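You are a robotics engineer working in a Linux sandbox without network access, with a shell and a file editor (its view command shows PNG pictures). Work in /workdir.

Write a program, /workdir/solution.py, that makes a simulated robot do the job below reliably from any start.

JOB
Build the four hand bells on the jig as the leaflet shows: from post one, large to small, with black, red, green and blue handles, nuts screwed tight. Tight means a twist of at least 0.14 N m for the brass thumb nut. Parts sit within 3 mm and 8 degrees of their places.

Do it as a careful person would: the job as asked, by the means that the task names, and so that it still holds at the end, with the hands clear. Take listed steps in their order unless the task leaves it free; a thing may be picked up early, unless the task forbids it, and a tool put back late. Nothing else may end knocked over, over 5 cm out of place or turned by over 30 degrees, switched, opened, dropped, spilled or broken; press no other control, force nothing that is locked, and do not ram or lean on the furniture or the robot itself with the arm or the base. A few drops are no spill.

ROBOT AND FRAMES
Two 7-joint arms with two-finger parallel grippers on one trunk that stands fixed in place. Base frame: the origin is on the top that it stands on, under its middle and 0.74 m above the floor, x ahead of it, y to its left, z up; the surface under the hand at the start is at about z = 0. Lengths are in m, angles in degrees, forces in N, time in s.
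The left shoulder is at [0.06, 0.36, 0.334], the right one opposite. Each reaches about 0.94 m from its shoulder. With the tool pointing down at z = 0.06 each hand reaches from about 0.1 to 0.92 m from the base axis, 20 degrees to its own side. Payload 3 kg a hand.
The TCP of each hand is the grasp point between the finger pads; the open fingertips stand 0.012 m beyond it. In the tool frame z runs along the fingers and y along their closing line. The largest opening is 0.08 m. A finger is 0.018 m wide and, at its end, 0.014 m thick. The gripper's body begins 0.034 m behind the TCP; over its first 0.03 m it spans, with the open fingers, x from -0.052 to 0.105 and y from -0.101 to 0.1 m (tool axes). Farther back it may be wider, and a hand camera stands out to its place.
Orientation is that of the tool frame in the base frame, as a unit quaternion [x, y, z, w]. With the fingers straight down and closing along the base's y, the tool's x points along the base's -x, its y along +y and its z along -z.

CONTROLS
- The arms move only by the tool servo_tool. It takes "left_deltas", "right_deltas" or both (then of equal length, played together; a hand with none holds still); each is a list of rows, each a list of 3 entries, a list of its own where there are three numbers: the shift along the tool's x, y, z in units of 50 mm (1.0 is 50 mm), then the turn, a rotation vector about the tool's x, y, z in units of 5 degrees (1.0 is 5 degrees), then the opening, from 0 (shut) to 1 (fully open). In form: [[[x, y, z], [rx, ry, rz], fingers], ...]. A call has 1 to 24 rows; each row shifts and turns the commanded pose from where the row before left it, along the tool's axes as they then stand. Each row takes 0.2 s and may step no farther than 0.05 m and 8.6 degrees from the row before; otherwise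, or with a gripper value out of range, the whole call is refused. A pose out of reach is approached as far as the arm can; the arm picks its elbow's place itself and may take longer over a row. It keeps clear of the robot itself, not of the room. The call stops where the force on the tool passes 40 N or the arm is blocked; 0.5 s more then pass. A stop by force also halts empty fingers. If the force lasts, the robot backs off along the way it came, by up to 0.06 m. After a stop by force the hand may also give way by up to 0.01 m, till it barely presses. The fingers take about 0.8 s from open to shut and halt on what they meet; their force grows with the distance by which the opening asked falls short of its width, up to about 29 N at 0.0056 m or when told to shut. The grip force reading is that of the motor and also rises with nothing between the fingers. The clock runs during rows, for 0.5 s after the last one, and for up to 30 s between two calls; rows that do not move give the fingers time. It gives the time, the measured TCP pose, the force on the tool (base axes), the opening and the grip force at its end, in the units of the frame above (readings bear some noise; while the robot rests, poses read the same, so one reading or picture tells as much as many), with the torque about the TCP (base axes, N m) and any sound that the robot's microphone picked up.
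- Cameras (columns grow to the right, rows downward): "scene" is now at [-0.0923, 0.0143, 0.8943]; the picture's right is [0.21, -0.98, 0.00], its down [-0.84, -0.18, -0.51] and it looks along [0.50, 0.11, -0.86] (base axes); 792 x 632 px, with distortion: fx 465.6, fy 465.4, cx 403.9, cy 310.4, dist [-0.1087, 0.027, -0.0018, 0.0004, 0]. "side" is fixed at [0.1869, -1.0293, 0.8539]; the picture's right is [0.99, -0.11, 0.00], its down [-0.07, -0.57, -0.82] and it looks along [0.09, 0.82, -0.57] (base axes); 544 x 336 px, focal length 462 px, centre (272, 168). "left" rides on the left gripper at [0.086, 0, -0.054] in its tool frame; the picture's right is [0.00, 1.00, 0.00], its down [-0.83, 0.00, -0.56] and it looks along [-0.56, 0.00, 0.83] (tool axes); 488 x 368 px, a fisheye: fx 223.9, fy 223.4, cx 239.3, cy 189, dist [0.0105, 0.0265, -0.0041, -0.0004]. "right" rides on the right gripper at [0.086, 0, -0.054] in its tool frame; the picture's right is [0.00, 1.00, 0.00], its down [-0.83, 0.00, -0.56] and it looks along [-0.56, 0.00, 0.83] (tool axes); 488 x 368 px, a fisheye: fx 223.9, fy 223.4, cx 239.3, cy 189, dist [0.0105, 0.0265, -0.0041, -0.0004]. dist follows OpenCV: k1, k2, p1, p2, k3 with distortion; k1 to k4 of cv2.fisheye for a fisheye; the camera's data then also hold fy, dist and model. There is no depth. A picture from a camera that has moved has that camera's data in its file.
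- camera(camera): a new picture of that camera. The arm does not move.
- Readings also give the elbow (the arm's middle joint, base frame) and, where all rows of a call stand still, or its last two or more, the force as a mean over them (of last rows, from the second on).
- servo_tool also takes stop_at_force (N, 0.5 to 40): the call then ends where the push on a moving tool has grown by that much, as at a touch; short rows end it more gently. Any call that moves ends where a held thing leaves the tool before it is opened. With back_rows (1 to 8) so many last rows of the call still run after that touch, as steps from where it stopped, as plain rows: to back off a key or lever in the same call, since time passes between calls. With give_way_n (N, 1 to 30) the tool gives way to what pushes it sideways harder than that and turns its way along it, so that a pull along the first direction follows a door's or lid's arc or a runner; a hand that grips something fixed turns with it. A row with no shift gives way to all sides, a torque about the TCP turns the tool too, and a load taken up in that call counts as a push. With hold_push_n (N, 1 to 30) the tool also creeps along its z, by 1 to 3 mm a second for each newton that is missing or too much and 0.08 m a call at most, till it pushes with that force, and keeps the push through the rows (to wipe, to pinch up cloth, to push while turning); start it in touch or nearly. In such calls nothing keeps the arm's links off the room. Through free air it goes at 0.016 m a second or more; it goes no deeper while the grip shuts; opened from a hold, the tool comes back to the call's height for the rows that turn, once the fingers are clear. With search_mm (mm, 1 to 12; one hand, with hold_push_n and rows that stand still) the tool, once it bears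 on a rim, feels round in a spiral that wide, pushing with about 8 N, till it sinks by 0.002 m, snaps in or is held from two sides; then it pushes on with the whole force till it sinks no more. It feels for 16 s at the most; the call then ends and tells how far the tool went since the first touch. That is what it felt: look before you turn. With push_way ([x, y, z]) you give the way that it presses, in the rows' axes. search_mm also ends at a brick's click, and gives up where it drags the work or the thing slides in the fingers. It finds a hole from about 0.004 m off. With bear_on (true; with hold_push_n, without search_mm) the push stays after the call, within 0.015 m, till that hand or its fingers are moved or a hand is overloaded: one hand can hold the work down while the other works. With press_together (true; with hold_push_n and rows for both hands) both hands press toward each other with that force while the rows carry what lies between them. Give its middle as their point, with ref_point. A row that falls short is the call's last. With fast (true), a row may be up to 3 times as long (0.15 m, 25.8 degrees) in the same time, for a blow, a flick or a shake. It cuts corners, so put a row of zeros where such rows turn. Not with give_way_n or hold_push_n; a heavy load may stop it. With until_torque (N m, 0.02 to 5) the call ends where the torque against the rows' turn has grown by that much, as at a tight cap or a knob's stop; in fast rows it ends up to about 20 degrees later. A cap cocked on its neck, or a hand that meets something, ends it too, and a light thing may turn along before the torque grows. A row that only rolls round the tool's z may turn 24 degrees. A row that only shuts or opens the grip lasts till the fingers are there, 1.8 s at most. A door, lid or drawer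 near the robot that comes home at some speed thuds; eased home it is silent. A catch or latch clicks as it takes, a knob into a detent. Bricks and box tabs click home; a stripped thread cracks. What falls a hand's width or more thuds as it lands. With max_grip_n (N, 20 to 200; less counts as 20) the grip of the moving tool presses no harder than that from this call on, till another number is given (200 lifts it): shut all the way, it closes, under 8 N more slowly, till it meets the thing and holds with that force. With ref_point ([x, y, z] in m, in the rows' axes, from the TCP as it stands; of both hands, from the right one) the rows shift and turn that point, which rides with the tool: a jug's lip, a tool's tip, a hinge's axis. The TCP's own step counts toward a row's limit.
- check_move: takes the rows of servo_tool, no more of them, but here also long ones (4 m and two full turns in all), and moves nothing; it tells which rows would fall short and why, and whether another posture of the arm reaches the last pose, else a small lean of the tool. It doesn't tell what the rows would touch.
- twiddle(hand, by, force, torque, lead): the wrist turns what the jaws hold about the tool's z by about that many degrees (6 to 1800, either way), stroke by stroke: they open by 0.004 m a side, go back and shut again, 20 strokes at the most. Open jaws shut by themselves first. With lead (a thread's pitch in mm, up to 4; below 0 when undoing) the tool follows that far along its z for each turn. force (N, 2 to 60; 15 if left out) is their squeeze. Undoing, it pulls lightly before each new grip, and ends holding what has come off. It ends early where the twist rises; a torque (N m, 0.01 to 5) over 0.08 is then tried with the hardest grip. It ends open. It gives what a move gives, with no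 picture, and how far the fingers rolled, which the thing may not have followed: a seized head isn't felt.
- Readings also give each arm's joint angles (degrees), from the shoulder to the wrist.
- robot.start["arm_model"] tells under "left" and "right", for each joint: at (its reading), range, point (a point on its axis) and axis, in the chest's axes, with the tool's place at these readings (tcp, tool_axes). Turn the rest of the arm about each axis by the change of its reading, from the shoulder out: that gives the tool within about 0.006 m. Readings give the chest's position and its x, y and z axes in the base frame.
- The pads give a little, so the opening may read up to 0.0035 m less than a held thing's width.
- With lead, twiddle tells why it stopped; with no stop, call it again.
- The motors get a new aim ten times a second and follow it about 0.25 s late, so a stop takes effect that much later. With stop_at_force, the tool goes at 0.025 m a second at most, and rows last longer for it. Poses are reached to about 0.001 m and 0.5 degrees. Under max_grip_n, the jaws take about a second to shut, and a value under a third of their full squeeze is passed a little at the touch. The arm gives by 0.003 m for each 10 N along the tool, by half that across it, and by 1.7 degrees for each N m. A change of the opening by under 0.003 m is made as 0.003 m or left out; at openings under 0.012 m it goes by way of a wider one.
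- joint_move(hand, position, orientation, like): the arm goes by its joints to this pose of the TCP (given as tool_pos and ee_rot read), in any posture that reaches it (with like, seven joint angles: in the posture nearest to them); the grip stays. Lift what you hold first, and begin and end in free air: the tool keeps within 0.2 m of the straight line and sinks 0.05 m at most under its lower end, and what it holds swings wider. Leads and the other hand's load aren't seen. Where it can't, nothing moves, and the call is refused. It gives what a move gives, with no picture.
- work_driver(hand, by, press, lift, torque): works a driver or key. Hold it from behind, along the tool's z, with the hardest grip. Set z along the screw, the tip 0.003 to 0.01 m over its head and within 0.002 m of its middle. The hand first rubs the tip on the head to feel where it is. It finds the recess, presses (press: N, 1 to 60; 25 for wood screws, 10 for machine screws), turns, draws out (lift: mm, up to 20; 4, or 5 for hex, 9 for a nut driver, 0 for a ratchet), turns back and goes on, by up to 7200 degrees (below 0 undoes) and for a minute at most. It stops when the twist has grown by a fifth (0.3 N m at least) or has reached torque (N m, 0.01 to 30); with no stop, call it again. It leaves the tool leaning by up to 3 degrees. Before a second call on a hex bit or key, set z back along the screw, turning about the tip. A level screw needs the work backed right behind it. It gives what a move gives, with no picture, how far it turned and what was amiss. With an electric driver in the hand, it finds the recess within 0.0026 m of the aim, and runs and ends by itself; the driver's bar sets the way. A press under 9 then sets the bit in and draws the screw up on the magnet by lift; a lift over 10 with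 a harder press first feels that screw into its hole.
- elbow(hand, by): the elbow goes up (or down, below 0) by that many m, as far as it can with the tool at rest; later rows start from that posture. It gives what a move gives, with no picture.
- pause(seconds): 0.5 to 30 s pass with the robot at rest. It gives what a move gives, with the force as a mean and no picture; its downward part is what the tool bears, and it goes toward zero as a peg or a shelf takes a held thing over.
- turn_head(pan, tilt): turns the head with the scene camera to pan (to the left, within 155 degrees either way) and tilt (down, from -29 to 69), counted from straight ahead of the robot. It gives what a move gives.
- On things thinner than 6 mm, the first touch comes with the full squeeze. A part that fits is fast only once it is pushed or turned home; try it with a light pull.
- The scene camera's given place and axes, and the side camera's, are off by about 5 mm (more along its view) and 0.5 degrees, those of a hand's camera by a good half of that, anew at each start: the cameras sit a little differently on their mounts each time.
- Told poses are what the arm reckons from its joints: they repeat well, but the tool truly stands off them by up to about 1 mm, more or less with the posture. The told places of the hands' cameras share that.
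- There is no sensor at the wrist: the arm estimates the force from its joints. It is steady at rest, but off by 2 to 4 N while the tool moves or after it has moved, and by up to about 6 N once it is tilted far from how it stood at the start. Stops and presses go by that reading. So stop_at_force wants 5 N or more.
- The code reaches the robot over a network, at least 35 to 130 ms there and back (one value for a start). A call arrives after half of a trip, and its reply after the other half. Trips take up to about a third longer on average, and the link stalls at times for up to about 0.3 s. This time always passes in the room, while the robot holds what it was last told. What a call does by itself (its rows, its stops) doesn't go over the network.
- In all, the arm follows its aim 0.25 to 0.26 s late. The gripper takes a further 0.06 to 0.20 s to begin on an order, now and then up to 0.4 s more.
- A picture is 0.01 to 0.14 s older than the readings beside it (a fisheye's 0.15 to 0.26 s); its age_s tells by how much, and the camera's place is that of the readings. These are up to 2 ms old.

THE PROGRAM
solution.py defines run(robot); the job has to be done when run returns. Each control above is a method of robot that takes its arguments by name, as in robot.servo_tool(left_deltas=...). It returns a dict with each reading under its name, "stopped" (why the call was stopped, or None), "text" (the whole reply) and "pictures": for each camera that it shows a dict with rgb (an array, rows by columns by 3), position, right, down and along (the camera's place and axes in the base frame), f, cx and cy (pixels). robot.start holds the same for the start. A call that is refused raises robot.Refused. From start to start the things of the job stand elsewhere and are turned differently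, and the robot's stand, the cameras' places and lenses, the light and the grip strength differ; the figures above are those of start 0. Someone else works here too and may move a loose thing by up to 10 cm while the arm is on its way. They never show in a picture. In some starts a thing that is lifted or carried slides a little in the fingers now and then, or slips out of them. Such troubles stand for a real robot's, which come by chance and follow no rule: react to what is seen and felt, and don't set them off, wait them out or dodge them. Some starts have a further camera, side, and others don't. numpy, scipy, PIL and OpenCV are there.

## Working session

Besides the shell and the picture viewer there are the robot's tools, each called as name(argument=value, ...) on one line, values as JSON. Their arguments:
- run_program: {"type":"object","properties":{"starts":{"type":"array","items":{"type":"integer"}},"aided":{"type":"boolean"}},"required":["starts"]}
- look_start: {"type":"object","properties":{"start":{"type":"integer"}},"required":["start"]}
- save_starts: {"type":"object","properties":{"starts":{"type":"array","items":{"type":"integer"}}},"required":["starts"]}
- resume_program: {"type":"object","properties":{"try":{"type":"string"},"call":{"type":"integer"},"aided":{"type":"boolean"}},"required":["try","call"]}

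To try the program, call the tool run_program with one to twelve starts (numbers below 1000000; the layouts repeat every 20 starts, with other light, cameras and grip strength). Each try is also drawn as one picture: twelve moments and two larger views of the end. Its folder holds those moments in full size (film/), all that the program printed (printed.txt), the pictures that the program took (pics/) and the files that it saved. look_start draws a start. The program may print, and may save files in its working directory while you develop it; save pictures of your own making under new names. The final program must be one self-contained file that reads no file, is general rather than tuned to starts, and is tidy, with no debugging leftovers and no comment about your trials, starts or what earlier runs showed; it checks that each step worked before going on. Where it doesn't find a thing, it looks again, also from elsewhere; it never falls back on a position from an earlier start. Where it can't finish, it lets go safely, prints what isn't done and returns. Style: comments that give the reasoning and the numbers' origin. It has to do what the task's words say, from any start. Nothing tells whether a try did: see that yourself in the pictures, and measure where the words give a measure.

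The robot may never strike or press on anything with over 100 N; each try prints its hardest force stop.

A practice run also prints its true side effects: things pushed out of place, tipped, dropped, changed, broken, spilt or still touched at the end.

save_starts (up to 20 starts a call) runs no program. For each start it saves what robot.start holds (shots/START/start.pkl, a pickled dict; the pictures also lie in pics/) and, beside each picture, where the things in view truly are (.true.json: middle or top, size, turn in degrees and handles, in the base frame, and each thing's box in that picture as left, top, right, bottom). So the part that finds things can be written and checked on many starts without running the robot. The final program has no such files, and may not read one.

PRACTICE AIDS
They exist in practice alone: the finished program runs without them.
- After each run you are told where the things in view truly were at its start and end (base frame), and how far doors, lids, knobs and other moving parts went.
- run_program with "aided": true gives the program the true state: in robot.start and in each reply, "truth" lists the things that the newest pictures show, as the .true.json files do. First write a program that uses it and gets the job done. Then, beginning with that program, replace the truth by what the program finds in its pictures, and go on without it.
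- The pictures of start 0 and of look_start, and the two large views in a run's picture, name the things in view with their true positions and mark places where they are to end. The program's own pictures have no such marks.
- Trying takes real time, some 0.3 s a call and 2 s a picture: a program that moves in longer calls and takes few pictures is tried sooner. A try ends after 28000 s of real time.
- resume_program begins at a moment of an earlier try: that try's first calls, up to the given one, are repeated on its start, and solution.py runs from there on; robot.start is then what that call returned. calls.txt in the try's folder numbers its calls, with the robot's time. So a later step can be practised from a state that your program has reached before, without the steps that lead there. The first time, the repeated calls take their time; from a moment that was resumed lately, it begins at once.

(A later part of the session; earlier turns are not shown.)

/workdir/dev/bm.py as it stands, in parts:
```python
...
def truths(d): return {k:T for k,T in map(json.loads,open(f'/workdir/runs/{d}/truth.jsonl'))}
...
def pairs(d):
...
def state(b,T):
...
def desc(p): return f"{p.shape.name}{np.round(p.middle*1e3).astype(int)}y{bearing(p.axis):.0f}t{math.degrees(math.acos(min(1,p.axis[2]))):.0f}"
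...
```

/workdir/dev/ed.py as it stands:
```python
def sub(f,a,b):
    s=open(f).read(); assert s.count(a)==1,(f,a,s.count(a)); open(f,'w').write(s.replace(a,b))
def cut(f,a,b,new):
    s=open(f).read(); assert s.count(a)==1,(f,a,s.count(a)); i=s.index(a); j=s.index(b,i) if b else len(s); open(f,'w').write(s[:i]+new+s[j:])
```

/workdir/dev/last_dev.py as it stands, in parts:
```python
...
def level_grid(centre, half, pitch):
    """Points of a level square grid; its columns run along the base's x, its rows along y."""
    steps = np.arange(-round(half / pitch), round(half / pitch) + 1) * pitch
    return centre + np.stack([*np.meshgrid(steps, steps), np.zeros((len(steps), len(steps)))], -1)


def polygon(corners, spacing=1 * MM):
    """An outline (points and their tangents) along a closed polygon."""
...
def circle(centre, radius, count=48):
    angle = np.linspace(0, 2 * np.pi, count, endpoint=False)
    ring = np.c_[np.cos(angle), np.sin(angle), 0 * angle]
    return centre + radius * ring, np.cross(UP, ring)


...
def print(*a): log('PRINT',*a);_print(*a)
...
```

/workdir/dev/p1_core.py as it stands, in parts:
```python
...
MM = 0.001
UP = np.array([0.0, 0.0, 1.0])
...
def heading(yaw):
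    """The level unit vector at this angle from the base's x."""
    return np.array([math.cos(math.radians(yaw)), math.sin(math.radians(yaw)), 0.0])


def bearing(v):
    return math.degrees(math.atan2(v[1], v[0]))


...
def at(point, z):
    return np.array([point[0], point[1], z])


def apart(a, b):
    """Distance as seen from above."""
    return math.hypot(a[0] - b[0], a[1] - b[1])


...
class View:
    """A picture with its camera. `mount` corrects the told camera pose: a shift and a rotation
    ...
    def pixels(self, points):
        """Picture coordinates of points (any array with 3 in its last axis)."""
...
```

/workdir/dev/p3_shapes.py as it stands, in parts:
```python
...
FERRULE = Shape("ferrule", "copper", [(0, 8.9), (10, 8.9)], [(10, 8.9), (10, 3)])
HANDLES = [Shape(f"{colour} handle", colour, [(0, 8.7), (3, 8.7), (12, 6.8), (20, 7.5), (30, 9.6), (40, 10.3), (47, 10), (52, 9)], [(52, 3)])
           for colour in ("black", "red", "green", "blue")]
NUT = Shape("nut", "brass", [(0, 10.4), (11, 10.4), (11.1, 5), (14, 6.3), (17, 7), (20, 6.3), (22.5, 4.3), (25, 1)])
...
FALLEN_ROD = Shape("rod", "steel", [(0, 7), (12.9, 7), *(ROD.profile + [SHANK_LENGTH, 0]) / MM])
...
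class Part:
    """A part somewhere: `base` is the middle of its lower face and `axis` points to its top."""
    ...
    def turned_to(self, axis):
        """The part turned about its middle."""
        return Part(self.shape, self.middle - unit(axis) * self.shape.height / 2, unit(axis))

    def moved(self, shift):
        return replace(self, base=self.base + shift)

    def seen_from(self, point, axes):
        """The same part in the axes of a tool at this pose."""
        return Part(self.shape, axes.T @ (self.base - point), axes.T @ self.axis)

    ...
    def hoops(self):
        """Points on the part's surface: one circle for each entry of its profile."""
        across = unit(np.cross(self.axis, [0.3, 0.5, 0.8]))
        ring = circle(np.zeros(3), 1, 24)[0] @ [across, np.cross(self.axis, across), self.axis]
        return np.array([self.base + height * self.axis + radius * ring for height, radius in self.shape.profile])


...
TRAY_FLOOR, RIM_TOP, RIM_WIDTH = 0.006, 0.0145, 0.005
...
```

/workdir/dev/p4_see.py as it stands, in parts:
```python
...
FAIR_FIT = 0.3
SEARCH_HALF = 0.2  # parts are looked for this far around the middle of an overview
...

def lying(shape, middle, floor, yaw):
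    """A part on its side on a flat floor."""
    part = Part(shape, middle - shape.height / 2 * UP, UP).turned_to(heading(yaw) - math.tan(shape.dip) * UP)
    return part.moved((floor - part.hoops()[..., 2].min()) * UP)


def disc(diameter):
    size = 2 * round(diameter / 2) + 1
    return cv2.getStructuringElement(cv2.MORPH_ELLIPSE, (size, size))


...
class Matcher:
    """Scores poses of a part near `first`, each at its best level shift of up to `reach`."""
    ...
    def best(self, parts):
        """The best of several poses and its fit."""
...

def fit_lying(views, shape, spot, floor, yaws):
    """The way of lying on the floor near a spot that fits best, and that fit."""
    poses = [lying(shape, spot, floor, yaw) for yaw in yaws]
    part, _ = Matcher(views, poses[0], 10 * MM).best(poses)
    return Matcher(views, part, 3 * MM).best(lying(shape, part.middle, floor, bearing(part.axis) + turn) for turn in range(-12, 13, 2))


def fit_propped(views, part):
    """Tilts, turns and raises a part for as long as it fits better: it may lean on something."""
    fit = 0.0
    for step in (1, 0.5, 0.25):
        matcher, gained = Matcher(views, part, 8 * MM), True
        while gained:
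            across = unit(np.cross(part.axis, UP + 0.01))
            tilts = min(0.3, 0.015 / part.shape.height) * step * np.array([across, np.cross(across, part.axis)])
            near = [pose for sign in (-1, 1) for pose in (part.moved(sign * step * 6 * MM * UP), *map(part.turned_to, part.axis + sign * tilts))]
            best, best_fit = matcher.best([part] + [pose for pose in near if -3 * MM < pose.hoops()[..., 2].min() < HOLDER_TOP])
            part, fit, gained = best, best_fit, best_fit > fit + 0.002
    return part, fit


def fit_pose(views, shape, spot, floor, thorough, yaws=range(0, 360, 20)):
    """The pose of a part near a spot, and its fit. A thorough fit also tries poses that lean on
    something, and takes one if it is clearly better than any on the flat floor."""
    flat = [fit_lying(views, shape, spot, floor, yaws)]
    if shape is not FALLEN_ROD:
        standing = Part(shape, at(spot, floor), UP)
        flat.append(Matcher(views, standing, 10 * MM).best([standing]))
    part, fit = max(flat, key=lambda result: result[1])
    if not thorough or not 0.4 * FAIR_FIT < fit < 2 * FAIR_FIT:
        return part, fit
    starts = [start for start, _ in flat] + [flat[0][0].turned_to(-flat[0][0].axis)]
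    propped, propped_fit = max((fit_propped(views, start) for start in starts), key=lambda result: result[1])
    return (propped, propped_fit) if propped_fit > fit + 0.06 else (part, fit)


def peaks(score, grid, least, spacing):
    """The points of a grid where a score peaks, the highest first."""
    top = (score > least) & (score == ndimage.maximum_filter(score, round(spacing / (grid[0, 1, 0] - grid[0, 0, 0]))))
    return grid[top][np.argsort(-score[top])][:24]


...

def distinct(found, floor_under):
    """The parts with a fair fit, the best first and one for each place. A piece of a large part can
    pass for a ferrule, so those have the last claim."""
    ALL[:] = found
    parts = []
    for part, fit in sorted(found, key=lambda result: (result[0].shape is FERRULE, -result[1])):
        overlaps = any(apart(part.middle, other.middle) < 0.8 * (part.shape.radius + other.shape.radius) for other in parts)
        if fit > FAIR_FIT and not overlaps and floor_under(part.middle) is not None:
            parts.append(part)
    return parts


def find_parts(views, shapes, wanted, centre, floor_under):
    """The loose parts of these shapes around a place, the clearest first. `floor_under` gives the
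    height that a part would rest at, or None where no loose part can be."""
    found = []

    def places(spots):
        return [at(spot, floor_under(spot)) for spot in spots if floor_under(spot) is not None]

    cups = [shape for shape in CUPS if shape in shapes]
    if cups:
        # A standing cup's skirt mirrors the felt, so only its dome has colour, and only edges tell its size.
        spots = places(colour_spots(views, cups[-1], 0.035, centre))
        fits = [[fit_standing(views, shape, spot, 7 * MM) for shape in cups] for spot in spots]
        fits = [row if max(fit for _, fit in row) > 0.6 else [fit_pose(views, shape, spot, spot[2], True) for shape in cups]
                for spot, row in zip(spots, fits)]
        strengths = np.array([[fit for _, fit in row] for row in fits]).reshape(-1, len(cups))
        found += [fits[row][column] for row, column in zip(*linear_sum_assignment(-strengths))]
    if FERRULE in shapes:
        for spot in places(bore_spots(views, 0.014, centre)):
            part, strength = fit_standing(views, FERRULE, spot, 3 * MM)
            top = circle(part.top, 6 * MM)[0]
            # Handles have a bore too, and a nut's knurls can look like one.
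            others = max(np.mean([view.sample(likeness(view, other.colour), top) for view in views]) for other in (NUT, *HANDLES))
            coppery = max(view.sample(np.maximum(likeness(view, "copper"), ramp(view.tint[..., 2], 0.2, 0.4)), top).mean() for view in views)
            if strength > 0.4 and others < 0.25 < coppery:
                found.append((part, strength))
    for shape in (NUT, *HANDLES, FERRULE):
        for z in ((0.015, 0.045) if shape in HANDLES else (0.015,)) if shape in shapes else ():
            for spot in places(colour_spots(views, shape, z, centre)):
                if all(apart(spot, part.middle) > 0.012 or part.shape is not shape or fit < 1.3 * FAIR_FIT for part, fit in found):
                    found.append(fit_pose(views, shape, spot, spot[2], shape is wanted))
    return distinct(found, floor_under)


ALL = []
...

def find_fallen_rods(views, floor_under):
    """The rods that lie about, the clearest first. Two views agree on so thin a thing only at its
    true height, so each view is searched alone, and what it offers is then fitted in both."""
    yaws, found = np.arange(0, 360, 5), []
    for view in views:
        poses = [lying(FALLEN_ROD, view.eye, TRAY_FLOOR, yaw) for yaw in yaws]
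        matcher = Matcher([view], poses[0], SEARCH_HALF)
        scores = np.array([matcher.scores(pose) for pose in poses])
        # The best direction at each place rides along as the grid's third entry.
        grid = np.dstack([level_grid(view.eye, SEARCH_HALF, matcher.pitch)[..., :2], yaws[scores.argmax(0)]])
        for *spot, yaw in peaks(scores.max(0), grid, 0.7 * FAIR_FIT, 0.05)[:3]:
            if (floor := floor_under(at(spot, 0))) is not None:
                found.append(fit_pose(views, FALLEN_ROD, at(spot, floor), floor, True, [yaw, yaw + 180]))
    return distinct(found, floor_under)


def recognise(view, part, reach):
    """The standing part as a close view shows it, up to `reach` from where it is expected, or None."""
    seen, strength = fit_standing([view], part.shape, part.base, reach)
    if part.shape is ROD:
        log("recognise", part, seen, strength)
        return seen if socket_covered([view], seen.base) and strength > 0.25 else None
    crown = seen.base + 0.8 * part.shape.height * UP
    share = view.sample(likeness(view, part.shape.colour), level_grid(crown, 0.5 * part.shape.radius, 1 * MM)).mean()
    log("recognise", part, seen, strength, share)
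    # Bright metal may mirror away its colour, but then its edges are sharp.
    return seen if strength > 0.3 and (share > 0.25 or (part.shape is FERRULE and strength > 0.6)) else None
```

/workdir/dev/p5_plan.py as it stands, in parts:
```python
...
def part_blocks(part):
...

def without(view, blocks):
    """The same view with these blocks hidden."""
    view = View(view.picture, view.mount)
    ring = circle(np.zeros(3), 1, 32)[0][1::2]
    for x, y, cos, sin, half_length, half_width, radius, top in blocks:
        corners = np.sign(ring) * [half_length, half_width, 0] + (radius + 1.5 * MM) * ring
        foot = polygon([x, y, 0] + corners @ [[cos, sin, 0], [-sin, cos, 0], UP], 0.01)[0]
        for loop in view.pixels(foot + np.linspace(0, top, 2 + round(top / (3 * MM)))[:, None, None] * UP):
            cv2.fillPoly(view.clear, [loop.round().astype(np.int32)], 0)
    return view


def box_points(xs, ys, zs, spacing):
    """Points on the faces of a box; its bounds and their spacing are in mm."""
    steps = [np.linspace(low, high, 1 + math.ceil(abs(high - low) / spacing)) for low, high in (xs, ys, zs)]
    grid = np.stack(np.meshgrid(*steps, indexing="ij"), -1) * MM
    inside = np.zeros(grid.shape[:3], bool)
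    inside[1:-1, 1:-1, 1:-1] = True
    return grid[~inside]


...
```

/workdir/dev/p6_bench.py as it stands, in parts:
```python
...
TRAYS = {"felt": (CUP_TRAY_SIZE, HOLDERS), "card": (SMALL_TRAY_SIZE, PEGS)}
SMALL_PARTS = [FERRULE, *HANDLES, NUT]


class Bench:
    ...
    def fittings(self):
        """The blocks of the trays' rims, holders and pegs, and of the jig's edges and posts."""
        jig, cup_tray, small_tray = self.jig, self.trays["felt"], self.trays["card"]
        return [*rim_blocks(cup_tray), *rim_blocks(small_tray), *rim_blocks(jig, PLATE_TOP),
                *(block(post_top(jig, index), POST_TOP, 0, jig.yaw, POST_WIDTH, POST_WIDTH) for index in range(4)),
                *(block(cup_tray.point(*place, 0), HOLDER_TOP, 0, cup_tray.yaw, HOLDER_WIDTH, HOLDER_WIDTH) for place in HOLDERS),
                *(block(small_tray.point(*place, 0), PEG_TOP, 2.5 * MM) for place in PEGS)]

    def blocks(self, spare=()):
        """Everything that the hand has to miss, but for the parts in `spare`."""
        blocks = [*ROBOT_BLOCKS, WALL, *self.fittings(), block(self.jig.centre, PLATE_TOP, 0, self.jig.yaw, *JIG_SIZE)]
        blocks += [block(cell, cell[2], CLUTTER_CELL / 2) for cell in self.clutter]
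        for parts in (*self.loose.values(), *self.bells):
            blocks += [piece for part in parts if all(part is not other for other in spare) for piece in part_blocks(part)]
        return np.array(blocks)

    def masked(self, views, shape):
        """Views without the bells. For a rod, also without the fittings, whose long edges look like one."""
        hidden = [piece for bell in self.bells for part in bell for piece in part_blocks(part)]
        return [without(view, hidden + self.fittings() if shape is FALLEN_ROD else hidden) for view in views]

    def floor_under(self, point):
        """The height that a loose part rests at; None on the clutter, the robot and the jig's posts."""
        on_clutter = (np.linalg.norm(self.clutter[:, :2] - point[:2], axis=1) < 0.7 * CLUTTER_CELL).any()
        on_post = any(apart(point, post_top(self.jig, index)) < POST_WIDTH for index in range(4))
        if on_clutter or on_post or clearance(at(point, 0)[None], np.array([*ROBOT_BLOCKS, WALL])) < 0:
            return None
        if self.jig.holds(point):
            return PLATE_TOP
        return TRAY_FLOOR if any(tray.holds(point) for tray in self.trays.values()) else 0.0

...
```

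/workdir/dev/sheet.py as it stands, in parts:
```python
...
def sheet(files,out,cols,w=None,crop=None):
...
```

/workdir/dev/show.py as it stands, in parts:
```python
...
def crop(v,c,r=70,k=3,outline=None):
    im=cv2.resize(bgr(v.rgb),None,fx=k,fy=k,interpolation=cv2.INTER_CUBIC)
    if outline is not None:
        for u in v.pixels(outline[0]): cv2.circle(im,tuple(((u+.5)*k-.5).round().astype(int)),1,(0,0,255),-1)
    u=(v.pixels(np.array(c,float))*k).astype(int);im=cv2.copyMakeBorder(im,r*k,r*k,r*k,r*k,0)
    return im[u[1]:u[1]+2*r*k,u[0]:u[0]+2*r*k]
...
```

```bash
cd /workdir/dev; cat dbg.py ed.py lg.sh show.py lib.py lay.py bm.py; echo ------; cat x.py; ls ../runs
```

```text
# ---- development only
import json as _json
_LOG=[]
def _f(x):
    if isinstance(x,Part): return f"{x.shape.name}@{_f(x.base)}"+("" if x.axis[2]>0.999 else f"ax{bearing(x.axis):.0f}/{math.degrees(math.acos(x.axis[2])):.0f}")
    if isinstance(x,Grip): return f"<{x.side[0]} {_f(x.point)} y{x.yaw:.0f} p{x.pitch:.0f} o{(x.opening-x.width)*1e3:.0f} m{x.merit:.0f}>"
    if isinstance(x,np.ndarray): return "("+",".join(f"{v*1e3:.1f}" for v in x.ravel())+")"
    if isinstance(x,(float,np.floating)): return f"{x:.4f}"
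    return str(x)
_N=[0,0]
def log(*a):
    with open('log.txt','a') as f: f.write(f"c{_N[0]} p{_N[1]} "+" ".join(_f(x) for x in a)+"\n")
class _Spy:
    def __init__(s,r): s.r=r;s.start=r.start;s.Refused=r.Refused
    def __getattr__(s,n):
        def f(**k):
            try: out=getattr(s.r,n)(**k);_N[0]+=1
            except s.Refused as e: log('REFUSED',n,np.array(k.get('position',[0.])),str(e)[:90]);raise
            if n=='camera':_N[1]+=1
            hp=out.get('hardest press of base, trunk or arm so far')
            if hp and hp!=_LOG[-1:] and [hp]!=_LOG[-1:]: _LOG.append(hp);log('HARD',n,hp,k.get('position'));_print('HARD PRESS',hp)
            if out.get('stopped'): log('STOP',n,out['stopped'][:110].replace('the force on the tool changed by as much as was asked; the commanded pose now','touch')[:70])
            if 'sound' in out.get('text','').lower() or 'heard' in out.get('text','').lower(): log('SOUND',[l for l in out['text'].split('\n') if 'sound' in l.lower() or 'heard' in l.lower()])
            if n=='camera' and out.get('truth'):
                with open('truth.jsonl','a') as g: g.write(_json.dumps([_N[1],out['truth']])+'\n')
            return out
        return f
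_print=print
def print(*a): log('PRINT',*a);_print(*a)
_cal=Bench.calibrate
def _cal2(self,c):
    _cal(self,c);log('mounts',_json.dumps({s:a.mount.tolist() for s,a in self.arms.items()}))
Bench.calibrate=_cal2
_st=Bench.stock
def _st2(self,c,*a):
    _st(self,c,*a);log('stock',self.trays[c].centre,round(self.trays[c].yaw,1),*self.loose[c])
Bench.stock=_st2
_rj=Bench.read_jig
def _rj2(self):
    _rj(self);log('jig',self.jig.centre,self.jig.yaw)
Bench.read_jig=_rj2
_run=run
def run(robot):
    t=time.process_time()
    try:_run(_Spy(robot))
    finally: log('cpu',time.process_time()-t)
def sub(f,a,b):
    s=open(f).read(); assert s.count(a)==1,(f,a,s.count(a)); open(f,'w').write(s.replace(a,b))
def cut(f,a,b,new):
    s=open(f).read(); assert s.count(a)==1,(f,a,s.count(a)); i=s.index(a); j=s.index(b,i) if b else len(s); open(f,'w').write(s[:i]+new+s[j:])
#!/bin/bash
# usage: lg.sh rundir -> the notable lines of its log
f=/workdir/runs/$1/log.txt
grep -a "PRINT\|HARD\|REFUSED\|SOUND\| None$\|drag\|set_down\|peck [1-9]\|cpu" $f | cut -c1-${2:-150}
grep -a STOP $f | grep -av "touch\|torque asked" | cut -c1-130
grep -a -B1 "STOP twiddle" $f | grep -a "twiddle [0-9]" | cut -c1-60 | tr '\n' ';'; echo
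import sys,glob
from lib import *
def pics(d): return sorted(glob.glob(f'/workdir/runs/{d}/pics/*.png'),key=lambda f:(int(f.split('/')[-1].split('_')[0]),f))
def nth(d,n):
    P=[f for f in pics(d) if not f.split('/')[-1].startswith('000_')]
    return P[n-1]
def mounts(d):
    l=[l for l in open(f'/workdir/runs/{d}/log.txt') if ' mounts ' in l][-1]
    return {k:np.array(v) for k,v in json.loads(l.split('mounts ')[1]).items()}
def view(d,n):
    f=nth(d,n);side=f[:-4].split('_')[-1]
    return View(pic(f),mounts(d).get(side,np.zeros(6)))
def crop(v,c,r=70,k=3,outline=None):
    im=cv2.resize(bgr(v.rgb),None,fx=k,fy=k,interpolation=cv2.INTER_CUBIC)
    if outline is not None:
        for u in v.pixels(outline[0]): cv2.circle(im,tuple(((u+.5)*k-.5).round().astype(int)),1,(0,0,255),-1)
    u=(v.pixels(np.array(c,float))*k).astype(int);im=cv2.copyMakeBorder(im,r*k,r*k,r*k,r*k,0)
    return im[u[1]:u[1]+2*r*k,u[0]:u[0]+2*r*k]
if __name__=='__main__':
    ims=[]
    for n in sys.argv[2:]:
        im=cv2.imread(nth(sys.argv[1],int(n)));cv2.putText(im,n,(5,20),0,0.7,(0,255,255),2);ims.append(im)
    sheet(ims,'a.png',3,488)
import glob,json,sys,numpy as np,cv2
np.set_printoptions(precision=2,suppress=True,linewidth=170)
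import os
for f in sorted(glob.glob('/workdir/dev/p[0-9]_*.py')): exec(compile(open(f).read(),f,'exec'))
from sheet import sheet
def log(*a): pass
def pic(png):
    p=json.load(open(png[:-4]+'.json')); p['rgb']=cv2.imread(png)[...,::-1].copy(); return p
def survey(d):
    s=json.load(open(d+'/survey.json'));P={}
    for f in sorted(glob.glob(d+'/pics/*.png'))[4:]:
        p=pic(f)
        if 'scene' in f: P['scene']=p;continue
        for t,pos in s['tags']:
            if t not in P and np.allclose(pos,p['position'],atol=2e-4): P[t]=p;break
    return P,s['truth']
def bgr(x): return np.clip(x,0,255).astype(np.uint8)[...,::-1].copy()
STARTS=(0,3,7,8,12,13,16)
_M={}
def calibrated(s,run='012'):
    d=f'/workdir/runs/{run}_start{s}';P,T=survey(d);A=json.load(open(d+'/survey.json'))['aims'];V={'scene':View(P['scene'])}
    for side,use,off in(('right',('tray0','tray1','digit0'),[85.9,0.3,-54.9]),('left',('cups0','cups1','rod_0'),[86.2,0,-53.6])):
        vs=[View(P[t]) for t in use];v=vs[-1]
        C=np.array([[0,1,0],[-0.826,0,-0.5636],[-0.5636,0,0.826]]);R=v.axes.T@C
        m,e=fit_mount(vs);_M[s,side]=m,e
        for t in P:
            if t!='scene' and (side=='left')==('cup' in t or 'rod' in t): V[t]=View(P[t],m);V[t].tool=V[t].axes.T@C
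    return V,T,A
def sideview(v,o,x0,x1,y0,y1,s=8,g=0.7):
    d=np.array(o)-v.eye;d[2]=0;d=unit(d);ex=np.array([d[1],-d[0],0])
    a=np.arange(x0,x1,1/s);b=np.arange(y1,y0,-1/s);A,B=np.meshgrid(a,b)
    im=bgr(255*(v.sample(v.rgb,np.array(o)+(A[...,None]*ex+B[...,None]*UP)*1e-3)/230)**g)
    for x in range(-60,60,5):
        for y in range(0,200,5):
            if x0<=x<x1 and y0<=y<y1:
                cv2.circle(im,(int((x-x0)*s),int((y1-y)*s)),1,(0,0,255) if x else (255,255,0),-1)
                if y%10==0: cv2.putText(im,str(y),(0,int((y1-y)*s)+4),0,0.4,(0,0,255))
    return im
from lib import *
def truth(s):
    T=[]
    for f in glob.glob(f'/workdir/shots/{s}/pics/*.true.json'):
        t=json.load(open(f));t=t if isinstance(t,list) else t.get('things',t)
        T+=[x for x in t if all(x['centre']!=y['centre'] for y in T)]
    return T
class FakeArm:
    def __init__(s,side): s.side=side;s.parked=False
def bench(s):
    T=truth(s);b=Builder.__new__(Builder)
    b.arms={k:FakeArm(k) for k in SHOULDER};b.failed_grips=[];b.failed_parts=[];b.bells=[[] for _ in range(4)];b.loose={c:[] for c in TRAYS};b.held=None
    j=[t for t in T if 'jig' in t['name']][0];b.jig=Frame(at(j['centre'],0),j['yaw'],*JIG_SIZE)
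    R=[t for t in T if 'rod' in t['name']];yaw=R[0]['yaw']+90
    c=np.mean([r['centre'] for r in R],0)
    b.trays={'felt':Frame(at(c-0.095*heading(yaw),0),yaw,*CUP_TRAY_SIZE),'card':Frame(np.array([.325,-.122,0]),0,*SMALL_TRAY_SIZE)}
    g=level_grid(np.array([.6,0,0]),.4,.02).reshape(-1,3)
    b.clutter=np.array([[x,y,min(.23,1.25*(x-.48))] for x,y,_ in g if .5<=x<.7 and -.35<y<.05]+[[x,y,min(.23,1.25*(x-.40))] for x,y,_ in g if np.hypot(x-.51,y-.19)<.09])
    for t in T:
        if 'cup' in t['name']:
            b.loose['felt'].append(Part(CUPS[round((0.049-t['size'][2])/.004)],at(t['centre'],t['foot_top_z'][0]),UP))
    return b,T
from show import *
import re,time,pickle
def truths(d): return {k:T for k,T in map(json.loads,open(f'/workdir/runs/{d}/truth.jsonl'))}
def nums(s): return np.array([float(x) for x in s.split(',')])*1e-3
def pairs(d):
    "yields (n, colour, bench) for each stock line and sweep"
    b=Bench.__new__(Bench);b.trays={};b.clutter=np.zeros((0,3));b.jig=None;L=open(f'/workdir/runs/{d}/log.txt',errors='ignore').read().split('\n');out=[]
    for l in L:
        m=re.match(r'c\d+ p(\d+) jig \((.*?)\) (\S+)',l)
        if m: b.jig=Frame(nums(m[2]),float(m[3]),*JIG_SIZE)
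        m=re.match(r'c\d+ p(\d+) stock \((.*?)\) (\S+)',l)
        if m:
            c=nums(m[2]);col='felt' if c[1]>.3 else 'card';b.trays[col]=Frame(c,float(m[3]),*TRAYS[col][0]);out.append((int(m[1]),col))
    sc=View(pic([f for f in pics(d) if 'scene' in f][1]));b.clutter=find_clutter(sc,[b.jig,*b.trays.values()])
    return b,out
def kind(t):
    n=t['name']
    if 'cup' in n: return CUPS[min(3,max(0,round((0.049-t['size'][2])/.004)))]
    if 'ferrule' in n: return FERRULE
    if 'rod' in n: return FALLEN_ROD
    return next((h for h in HANDLES if h.colour in n),None)
def state(b,T):
    bells=[[] for _ in range(4)];loose=[]
    for t in T:
        sh=kind(t)
        if sh is None: continue
        i=min(range(4),key=lambda i:apart(t['centre'],post_top(b.jig,i)))
        if apart(t['centre'],post_top(b.jig,i))<.006 and t['tilt']<8:
            sh=ROD if sh is FALLEN_ROD else sh;bells[i].append(Part(sh,at(t['centre'],home_height(sh)),UP))
        elif sh is FALLEN_ROD and t['tilt']<8: pass
        else: loose.append((sh,t))
    return bells,loose
def desc(p): return f"{p.shape.name}{np.round(p.middle*1e3).astype(int)}y{bearing(p.axis):.0f}t{math.degrees(math.acos(min(1,p.axis[2]))):.0f}"
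def test(d,only=None,step=1,rods=False,verbose=False):
    b,P=pairs(d);TT=truths(d);ok=[];bad=[]
    for n,col in (only or P[::step]):
        vs=[view(d,n-1),view(d,n)];centre=at(np.mean([v.eye for v in vs],0),0)
        T=TT.get(n,[]);T=T+[t for t in TT.get(n-1,[]) if all(t['centre']!=u['centre'] for u in T)]
        b.bells,loose=state(b,T);placed=[p for bell in b.bells for p in bell]
        vs=b.masked(vs,FALLEN_ROD if rods else None)
        shapes=[s for s in ([FALLEN_ROD] if rods else CUPS if col=='felt' else SMALL_PARTS) if [p.shape for p in placed].count(s)<(4 if s in(FERRULE,NUT) else 1)]
        near=[(s,t) for s,t in loose if s in shapes and abs(np.array(t['centre'])-centre)[:2].max()<.18]
        wanted=next((s for s,t in near if t['tilt']>5),None)
        t0=time.process_time();F=find_fallen_rods(vs,b.floor_under) if rods else find_parts(vs,shapes,wanted,centre,b.floor_under);dt=time.process_time()-t0
        fit=lambda p:next(f for q,f in ALL if q is p)
        msg=[];used=[]
        for s,t in near:
            m=[p for p in F if p.shape is s and np.linalg.norm(p.middle-t['centre'])<.008]
            tilt=lambda p:math.degrees(math.acos(min(1,p.axis[2])))
            if not m: msg.append(f"MISS {s.name}{t['centre']}t{t['tilt']} "+" ".join(f"({desc(p)} {f:.2f})" for p,f in ALL if apart(p.middle,t['centre'])<.012)[:110]);continue
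            used+=m[:1];ok.append((s.name.split()[-1],t['tilt']>5,fit(m[0])))
            if abs(tilt(m[0])-t['tilt'])>12 and not(s is FERRULE and t['tilt']>170) or verbose and t['tilt']>5: msg.append(f"TILT {desc(m[0])} {fit(m[0]):.2f} true {t['centre']} {t['tilt']}")
        for p in F:
            if all(p is not u for u in used):
                if p.shape in (NUT,HANDLES[3]): ok.append((p.shape.name,not p.upright,fit(p)))
                elif not any(s is p.shape and apart(p.middle,t['centre'])<.008 for s,t in loose): msg.append(f"FALSE {desc(p)} {fit(p):.2f}")
        nn=sum(p.shape is NUT for p in F)
        if msg or (col=='card' and nn!=4): print(d,n,f'{dt:.0f}s nuts{nn}' if col=='card' else f'{dt:.0f}s',*msg,sep=' | ',flush=True)
    for k in sorted({o[:2] for o in ok}):
        v=[o[2] for o in ok if o[:2]==k];print('  ',k,len(v),np.round([min(v),np.median(v)],2),end=';')
    print()
if __name__=='__main__':
    for d in sys.argv[2:]: test(d,step=int(sys.argv[1]))
------
import random
def near3(b,c,tag):
    side=min(SHOULDER,key=lambda s:apart(c,SHOULDER[s]));r=bearing(c-SHOULDER[side])
    for turn,lean in ((0,0),(90,28),(-90,28)):
        try: b.view_of(c,0.17,r+turn,lean);log('NEAR',tag,c)
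        except Trouble as t: print(t)
def _run(robot):
    b=Builder(robot);b.look_from_head()
    for c in TRAYS: b.calibrate(c)
    b.read_jig();tray=b.trays['felt']
    for k,(pitch,roll) in enumerate([(-45,0),(-45,20),(-55,45),(45,30)]):
      try:
        rod=next(b.sightings(ROD))[0]
        opts=[Grip('left',rod.base+0.062*UP,tray.yaw+90*m+roll,pitch,0.005,0.017) for m in range(4)]
        g=best_of(opts,b.blocks([rod]));log('grip',g)
        if not g: continue
        a=b.take('left');a.opening=g.opening;a.go(g.point+0.06*UP,g.axes);b.close_on(rod,g);b.forget(rod)
        a.look();log('INHAND',pitch,roll)
        held=b.held;index=3
        base=post_top(b.jig,index)
        opts=[replace(g,point=base-hand_axes(y,pitch)@held.base,yaw=y) for y in b.jig.yaw+np.arange(0,360,90)]
        pose=best_of(opts,b.blocks());log('pose',pose)
        a.go(b.aiming_point(pose,held,index),pose.axes)
        target=b.aim(a.look(),index);log('INHAND',pitch,roll)
        def peck(f,s,turn):
            A=hand_axes(pose.yaw+turn,pitch)
            entry=at(target,entry_height(ROD))-A@held.base+MM*(f*heading(pose.yaw)+s*heading(pose.yaw+90))
            a.move(at(entry,max(a.point[2],entry[2]+4*MM)),A);a.centre_on(entry+4*MM*UP);a.lower_to(entry[2]-7.5*MM,step=2*MM)
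            log('peck',f,s,turn,a.reached-entry,a.reading('ft_force'))
            if turn==0 and f==0 and s==0: a.look()
            d=a.reached[2]-entry[2];a.move(at(a.point,entry[2]+4*MM));return d
        for f,s in ((0,0),(1.5,0),(3,0),(-1.5,0),(-3,0),(0,1.5),(0,3),(0,0.01)): peck(f,s,0)
        if roll:
            for turn in range(5,roll+16,5): peck(0,0,turn)
        a.rise()
        spot=np.array([[.2,.0,0],[.42,.06,0],[.18,.14,0],[.3,.33,0]][k]);spot[2]=0
        p2=pitch+96 if pitch<0 else pitch-96
        if k!=3:
            opts=[replace(g,point=spot+(finger_drop(p2)+1.5*MM)*UP,yaw=y,pitch=p2) for y in range(0,360,15)]
            lay=best_of(opts,b.blocks());log('lay',lay)
            if lay:
                a.go(lay.point+0.03*UP,lay.axes);a.lower_to(lay.point[2]);b.let_go();a.move(a.point+0.06*UP)
                near3(b,held.carried(lay.point,lay.axes).base*[1,1,0]+0.008*UP,'laid');continue
        a.go(at(tray.point(*HOLDERS[1],0),0.2)+[0.004,0.01,0],hand_axes(0));b.let_go()
      except Trouble as t: print(t);b.recover()
    b.placing=lambda *a:True
    random.seed(int(b.jig.centre[0]*1e4))
    for shape in CUPS[:3]+HANDLES[:3]+[FERRULE]*2:
        try:
            for k in range(3):
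                b.fetch(shape,0)
                if b.held: break
            a=b.arms[b.grip.side];t=b.trays['felt' if shape in CUPS else 'card']
            P=t.point(random.uniform(-.08,.08),random.choice((-1,1))*(t.width/2+random.uniform(-.015,.01)),random.uniform(.12,.27))
            a.go(P,hand_axes(b.grip.yaw,b.grip.pitch+random.uniform(0,25)));b.let_go()
            log('DROP',shape.name,P)
            b.overview(at(P,0))
            T=robot.camera(camera=a.side)['truth'];key=shape.name.split()[-1]
            T=[x for x in T if key in x['name']];c=np.array(min(T,key=lambda x:apart(x['centre'],P))['centre'])
            near3(b,c,shape.name)
        except (Trouble,ValueError) as t: print(t);b.recover()
    for a in b.arms.values(): b.park(a)
    robot.camera(camera='scene')
002_start0
003_start12
004_start12
005_start0
006_start0
007_start0
008_start0
009_start0
010_start0
011_start0
011_start13
012_start0
012_start12
012_start13
012_start16
012_start3
012_start7
012_start8
013_start0
014_start0
015_start0
016_start0
017_start0
017_start16
018_start0
019_start0
020_start0
021_start0
022_start0
023_start0
023_start14
023_start16
024_start1
024_start2
025_start4
```

```bash
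cd /workdir/runs/025_start4; grep -a "peck\|INHAND\|grip \|pose \|lay \|NEAR\|DROP" log.txt | cut -c1-120 | head -90
```

```text
c75 p13 grip <l (430.2,419.6,108.0) y180 p-45 o12 m95>
c85 p14 INHAND -45 0
c85 p14 pose <l (294.6,72.5,132.0) y180 p-45 o12 m200>
c89 p15 INHAND -45 0
c93 p15 peck 0 0 0 (-0.8,-0.1,-7.7) [-2.1, -1.6, -0.4]
c99 p16 peck 1.5000 0 0 (-0.2,-0.1,-8.2) [0.4, -1.3, 0.2]
c104 p16 peck 3 0 0 (0.6,-0.2,-8.7) [2.2, -0.5, -1.1]
c109 p16 peck -1.5000 0 0 (0.6,-0.2,0.1) [-0.1, -0.7, -0.1]
c113 p16 peck -3 0 0 (0.2,-0.9,0.1) [0.1, -0.6, -1.7]
c118 p16 peck 0 1.5000 0 (-0.8,0.3,-7.6) [-2.3, 0.0, 0.1]
c122 p16 peck 0 3 0 (-0.4,0.4,-7.8) [-1.2, 1.9, 1.0]
c126 p16 peck 0 0.0100 0 (-0.4,-0.1,-8.2) [-0.4, -2.0, -0.4]
c128 p16 lay None
c140 p18 grip None
c148 p20 grip None
c156 p22 grip <l (429.0,469.1,108.0) y300 p45 o12 m105>
c166 p23 INHAND 45 30
c166 p23 pose <l (294.1,72.5,132.8) y-0 p45 o12 m210>
c187 p26 DROP largest cup (405.4,612.9,154.5)
c200 p30 NEAR largest cup (392.0,619.0,35.0)
c205 p31 NEAR largest cup (392.0,619.0,35.0)
c209 p32 NEAR largest cup (392.0,619.0,35.0)
c230 p35 DROP large cup (377.5,383.4,180.3)
c243 p39 NEAR large cup (369.0,341.0,21.0)
c255 p40 NEAR large cup (369.0,341.0,21.0)
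c259 p41 NEAR large cup (369.0,341.0,21.0)
c288 p44 DROP small cup (352.1,396.4,174.3)
c301 p48 NEAR small cup (369.0,341.0,21.0)
c313 p49 NEAR small cup (369.0,341.0,21.0)
c317 p50 NEAR small cup (369.0,341.0,21.0)
c341 p53 DROP black handle (338.9,-13.5,134.5)
c356 p57 NEAR black handle (349.0,19.0,16.0)
c360 p58 NEAR black handle (349.0,19.0,16.0)
c364 p59 NEAR black handle (349.0,19.0,16.0)
c401 p66 PRINT the right arm was stopped: stopped in row 3 (right hand): the held thing left the tool; the commanded pos
c424 p69 DROP green handle (335.0,-10.3,217.6)
c438 p73 NEAR green handle (330.0,6.0,26.0)
c442 p74 NEAR green handle (330.0,6.0,26.0)
c446 p75 NEAR green handle (330.0,6.0,26.0)
c486 p81 DROP ferrule (385.0,-11.5,240.1)
c499 p85 NEAR ferrule (381.0,-35.0,15.0)
c504 p86 NEAR ferrule (381.0,-35.0,15.0)
c508 p87 NEAR ferrule (381.0,-35.0,15.0)
```

```bash
cd /workdir/dev; cat > t.py <<'E'
from bm import *
for d in ('024_start1','024_start2','025_start4'):
    b,P=pairs(d);TT=truths(d)
    print(d,[n for n,c in P if c=='felt'])
    last=None
    for n in sorted(TT):
        R=[(tuple(np.round(np.array(t['centre'])*1e3).astype(int)),t['tilt']) for t in TT[n] if 'rod' in t['name'] and t['tilt']>8]
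        if R!=last and R: print('  ',n,' '.join(f"{c[0]},{c[1]},{c[2]}t{t:.0f}" for c,t in R))
        last=R or last
E
python t.py | cut -c1-150 | head -50
```

```text
024_start1 [5, 13, 18, 23, 28, 33, 38, 43, 48]
   15 349,148,7t96
   20 336,193,25t66 350,145,7t96
   25 367,276,7t96 336,193,25t66 350,145,7t96
   30 348,392,16t90 367,276,7t96 336,193,25t66 350,145,7t96
   53 348,392,16t90 367,276,7t96 336,193,25t65 350,145,7t96
   58 348,392,16t90 367,276,7t96 336,193,25t65 351,145,7t96
   76 348,392,16t90 367,276,7t96 363,222,19t78 349,144,7t96
024_start2 [5, 13, 18, 23, 28, 33, 38, 43, 48]
   15 320,139,29t96
   20 349,287,7t96 320,139,29t96
   25 295,384,16t79 349,287,7t96 320,139,29t96
   30 383,253,7t96 295,384,16t79 349,287,7t96 320,139,29t96
   45 383,253,7t96 274,413,13t96 349,287,7t96 320,139,29t96
025_start4 [5, 13, 18, 20, 22, 25, 34, 43]
   17 412,478,42t45
   23 428,494,16t90
   24 360,474,13t96 427,502,16t90
   27 361,475,13t96 427,502,16t90
   36 361,475,13t96 427,502,17t90
```

```bash
cd /workdir/dev; python - <<'E'
from ed import *
cut('p5_plan.py','def without(view, blocks):','def box_points','''def veil(view, blocks, trust):
    """Lessens the weight of the pixels that show these blocks."""
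    ring = circle(np.zeros(3), 1, 32)[0][1::2]
    weight = np.ones_like(view.clear)
    for x, y, cos, sin, half_length, half_width, radius, top in blocks:
        corners = np.sign(ring) * [half_length, half_width, 0] + (radius + 1.5 * MM) * ring
        foot = polygon([x, y, 0] + corners @ [[cos, sin, 0], [-sin, cos, 0], UP], 0.01)[0]
        for loop in view.pixels(foot + np.linspace(0, top, 2 + round(top / (3 * MM)))[:, None, None] * UP):
            cv2.fillPoly(weight, [loop.round().astype(np.int32)], trust)
    view.clear *= weight


''')
cut('p6_bench.py','    def masked(self','    def floor_under','''    def masked(self, views, shape):
        """Views for finding a loose part: without the bells, and for a rod with less trust in the
        fittings, whose long edges look like one."""
        views = [View(view.picture, view.mount) for view in views]
        for view in views:
            veil(view, [piece for bell in self.bells for part in bell for piece in part_blocks(part)], 0)
            veil(view, self.fittings() if shape is FALLEN_ROD else [], TRUST)
        return views

''')
sub('p6_bench.py','SMALL_PARTS = [FERRULE, *HANDLES, NUT]\n','SMALL_PARTS = [FERRULE, *HANDLES, NUT]\nTRUST = 0.5\n')
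sub('p4_see.py','grid, 0.7 * FAIR_FIT, 0.05)[:3]','grid, 0.5 * FAIR_FIT, 0.04)[:5]')
E
cat > t.py <<'E'
from bm import *
import bm,lib,sys
def go(d,n):
    b,P=pairs(d);TT=truths(d)
    vs=[view(d,n-1),view(d,n)];centre=at(np.mean([v.eye for v in vs],0),0)
    T=TT.get(n,[]);T=T+[t for t in TT.get(n-1,[]) if all(t['centre']!=u['centre'] for u in T)]
    b.bells,loose=state(b,T);t0=time.process_time()
    find_fallen_rods(b.masked(vs,FALLEN_ROD),b.floor_under)
    R=[t for s,t in loose if s is FALLEN_ROD and abs(np.array(t['centre'])-centre)[:2].max()<.18]
    out=[];tr=[]
    for t in R:
        m=[(f,p) for p,f in ALL if np.linalg.norm(p.middle-t['centre'])<.015];tr+=[p for f,p in m]
        out.append(f"t{t['tilt']:.0f}:"+(f"{max(m,key=lambda x:x[0])[0]:.2f}/{np.linalg.norm(max(m,key=lambda x:x[0])[1].middle-t['centre'])*1e3:.0f}" if m else 'miss'))
    F=sorted([(round(f,2),desc(p)[3:]) for p,f in ALL if all(apart(p.middle,t['centre'])>.03 for s,t in loose if s is FALLEN_ROD)],reverse=True)[:2]
    print(d,n,f'{time.process_time()-t0:.0f}s',*out,'false',*F,flush=True)
for d,ns in {'a':(('024_start1',(13,23,33,48)),('025_start4',(18,20))),'b':(('024_start2',(13,23,33,48)),('025_start4',(25,34)))}[sys.argv[1]]:
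    for n in ns: go(d,n)
E
python t.py a > o1.txt 2>&1 & python t.py b > o2.txt 2>&1; wait; cat o1.txt o2.txt
```

```text
024_start1 13 10s false (0.21, '[404 251   7]y58t96') (0.2, '[456 428   7]y-30t96')
024_start1 23 10s false (0.19, '[405 255   7]y-118t96') (0.15, '[464 498   7]y-8t96')
024_start1 33 12s t90:0.46/3 false (0.19, '[403 253   7]y58t96') (0.17, '[348 464  13]y90t96')
024_start1 48 12s t90:0.44/3 false (0.19, '[404 254   7]y58t96') (0.19, '[327 453  13]y128t96')
025_start4 18 11s t45:miss false (0.19, '[480 442   7]y-28t96') (0.19, '[404 254   7]y58t96')
025_start4 20 11s t45:miss false (0.21, '[478 443   7]y-28t96') (0.2, '[294 352   7]y-178t96')
024_start2 13 10s false (0.19, '[472 379   7]y-43t96') (0.19, '[403 254   7]y58t96')
024_start2 23 10s false (0.2, '[402 251   7]y60t96') (0.15, '[318 392  13]y-2t96')
024_start2 33 13s t79:0.30/2 false (0.21, '[384 314   7]y92t96') (0.16, '[355 392  13]y-2t96')
024_start2 48 12s t96:0.58/1 false (0.24, '[348 350  28]y85t65') (0.19, '[256 445  13]y61t96')
025_start4 25 12s t96:0.55/1 t90:0.43/3 false (0.21, '[294 351   5]y-178t96') (0.2, '[404 252   7]y58t96')
025_start4 34 12s t96:0.55/2 t90:0.42/3 false (0.2, '[404 254   7]y58t96') (0.17, '[425 440  13]y-30t96')
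```

```bash
cd /workdir/dev; python - <<'E'
from bm import *
d='025_start4'
ims=[crop(view(d,n),[.412,.478,.042],r=65,k=3) for n in (17,18,19)]
sheet(ims,'a.png',3,390)
print([t for t in truths(d)[17] if 'rod' in t['name'] and t['tilt']>8])
E
```

```text
[{'name': 'clapper rod', 'centre': [0.412, 0.478, 0.042], 'size': [0.021, 0.021, 0.09], 'yaw': -79.0, 'tilt': 45, 'foot_top_z': [0.001, 0.084]}]
```

View /workdir/dev/a.png

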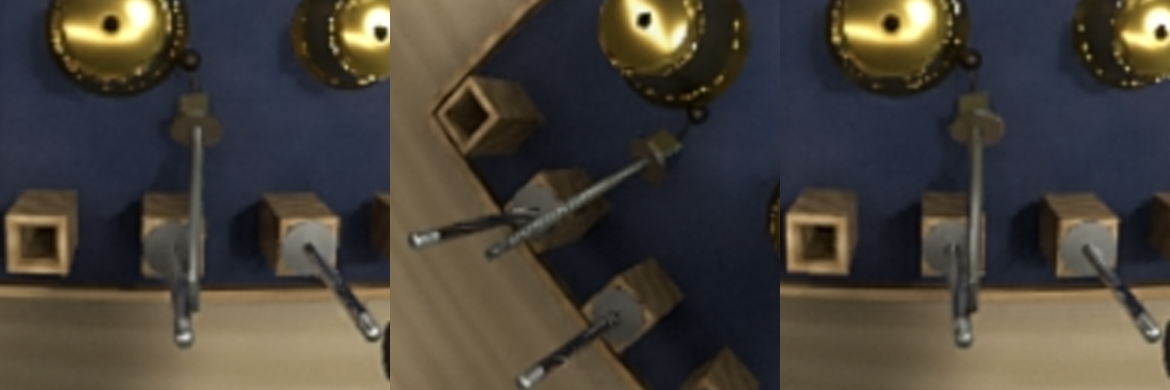

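```bash
cd /workdir/dev; python - <<'E'
from ed import *
f='p4_see.py'
cut(f,'def lying(shape','def disc','''def lying(shape, middle, floor, yaw, lean=0):
    """A part on its side on a flat floor, or with its top raised by `lean` from there."""
    part = Part(shape, middle - shape.height / 2 * UP, UP).turned_to(heading(yaw) + math.tan(math.radians(lean) - shape.dip) * UP)
    return part.moved((floor - part.hoops()[..., 2].min()) * UP)


''')
cut(f,'def fit_lying','def fit_propped','''def fit_lying(views, guess, floor):
    """The way of lying on the floor near a guess that fits best, and that fit."""
    part = guess
    for turns, reach in ((range(0, 360, 20), 10 * MM), (range(-12, 13, 2), 3 * MM)):
        poses = [lying(part.shape, part.middle, floor, bearing(part.axis) + turn) for turn in turns]
        part, fit = Matcher(views, poses[0], reach).best(poses)
    return part, fit


''')
cut(f,'def fit_pose','def peaks','''def fit_pose(views, guess, floor, thorough):
    """The pose of a part near a guess, and its fit. A thorough fit also tries poses that lean on
    something, and takes one if it is clearly better than any on the flat floor."""
    flat = [fit_lying(views, guess, floor)]
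    if guess.shape is not FALLEN_ROD:
        standing = Part(guess.shape, at(guess.middle, floor), UP)
        flat.append(Matcher(views, standing, 10 * MM).best([standing]))
    part, fit = max(flat, key=lambda result: result[1])
    if not thorough or fit > 2 * FAIR_FIT or (fit < 0.4 * FAIR_FIT and guess.upright):
        return part, fit
    starts = flat[0][0], flat[0][0].turned_to(-flat[0][0].axis), flat[-1][0] if guess.upright else guess
    propped, propped_fit = max((fit_propped(views, start) for start in starts), key=lambda result: result[1])
    return (propped, propped_fit) if propped_fit > fit + 0.06 else (part, fit)


''')
sub(f,'[fit_pose(views, shape, spot, spot[2], True) for shape in cups]','[fit_pose(views, Part(shape, spot, UP), spot[2], True) for shape in cups]')
sub(f,'fit_pose(views, shape, spot, spot[2], shape is wanted)','fit_pose(views, Part(shape, spot, UP), spot[2], shape is wanted)')
cut(f,'def find_fallen_rods','def recognise','''def find_fallen_rods(views, floor_under):
    """The rods that lie about or lean on something, the clearest first. Two views agree on so thin a
    thing only at its true height, so each view is searched alone, and its offers are fitted in both."""
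    yaws, found = np.arange(0, 360, 5), []
    for view, lean in product(views, (0, 25, 50)):
        poses = [lying(FALLEN_ROD, view.eye, TRAY_FLOOR, yaw, lean) for yaw in yaws]
        matcher = Matcher([view], poses[0], SEARCH_HALF)
        scores = np.array([matcher.scores(pose) for pose in poses])
        # The best direction at each place rides along as the grid's third entry.
        grid = np.dstack([level_grid(view.eye, SEARCH_HALF, matcher.pitch)[..., :2], yaws[scores.argmax(0)]])
        for *spot, yaw in peaks(scores.max(0), grid, 0.7 * FAIR_FIT, 0.04)[:3]:
            if (floor := floor_under(at(spot, 0))) is not None:
                found.append(fit_pose(views, lying(FALLEN_ROD, at(spot, 0), floor, yaw, lean), floor, True))
    return distinct(found, floor_under, 0.8 * FAIR_FIT)


''')
cut(f,'def distinct','def find_parts','''def distinct(found, floor_under, least=FAIR_FIT):
    """The parts with a fair fit, the best first and one for each place. A piece of a large part can
    pass for a ferrule, so those have the last claim."""
    ALL[:] = found
    parts = []
    for part, fit in sorted(found, key=lambda result: (result[0].shape is FERRULE, -result[1])):
        if fit > least and floor_under(part.middle) is not None and not any(part.overlaps(other) for other in parts):
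            parts.append(part)
    return parts


''')
sub('p3_shapes.py','''    def seen_from(self''','''    def overlaps(self, other):
        return apart(self.middle, other.middle) < 0.8 * (self.shape.radius + other.shape.radius)

    def seen_from(self''')
E
python t.py a > o1.txt 2>&1 & python t.py b > o2.txt 2>&1; wait; cat o1.txt o2.txt
```

```text
024_start1 13 27s false (0.25, '[437 439  27]y-30t120') (0.24, '[441 502  25]y-8t124')
024_start1 23 19s false (0.21, '[447 500  21]y-8t118') (0.21, '[417 506  56]y171t11')
024_start1 33 33s t90:0.48/3 false (0.36, '[363 329  36]y104t40') (0.22, '[335 445  36]y124t45')
024_start1 48 31s t90:0.49/5 false (0.38, '[363 331  38]y103t42') (0.33, '[360 339  51]y105t40')
025_start4 18 28s t45:0.32/2 false (0.2, '[294 352   7]y-178t96') (0.19, '[480 442   7]y-28t96')
025_start4 20 28s t45:0.35/2 false (0.21, '[478 443   7]y-28t96') (0.21, '[478 443   7]y-28t96')
024_start2 13 26s false (0.24, '[456 394  30]y-45t108') (0.23, '[460 454  22]y-27t120')
024_start2 23 21s false (0.19, '[402 251   7]y58t96') (0.19, '[299 352   7]y-2t96')
024_start2 33 34s t79:0.31/3 false (0.36, '[381 307  41]y100t38')
024_start2 48 33s t96:0.58/1 false (0.3, '[380 314  41]y96t51') (0.19, '[256 445  13]y62t96')
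025_start4 25 28s t96:0.55/1 t90:0.45/2 false (0.2, '[404 252   7]y58t96') (0.2, '[294 352   7]y-178t96')
025_start4 34 28s t96:0.55/2 t90:0.44/2 false (0.2, '[404 254   7]y58t96') (0.19, '[298 353   7]y-2t96')
```

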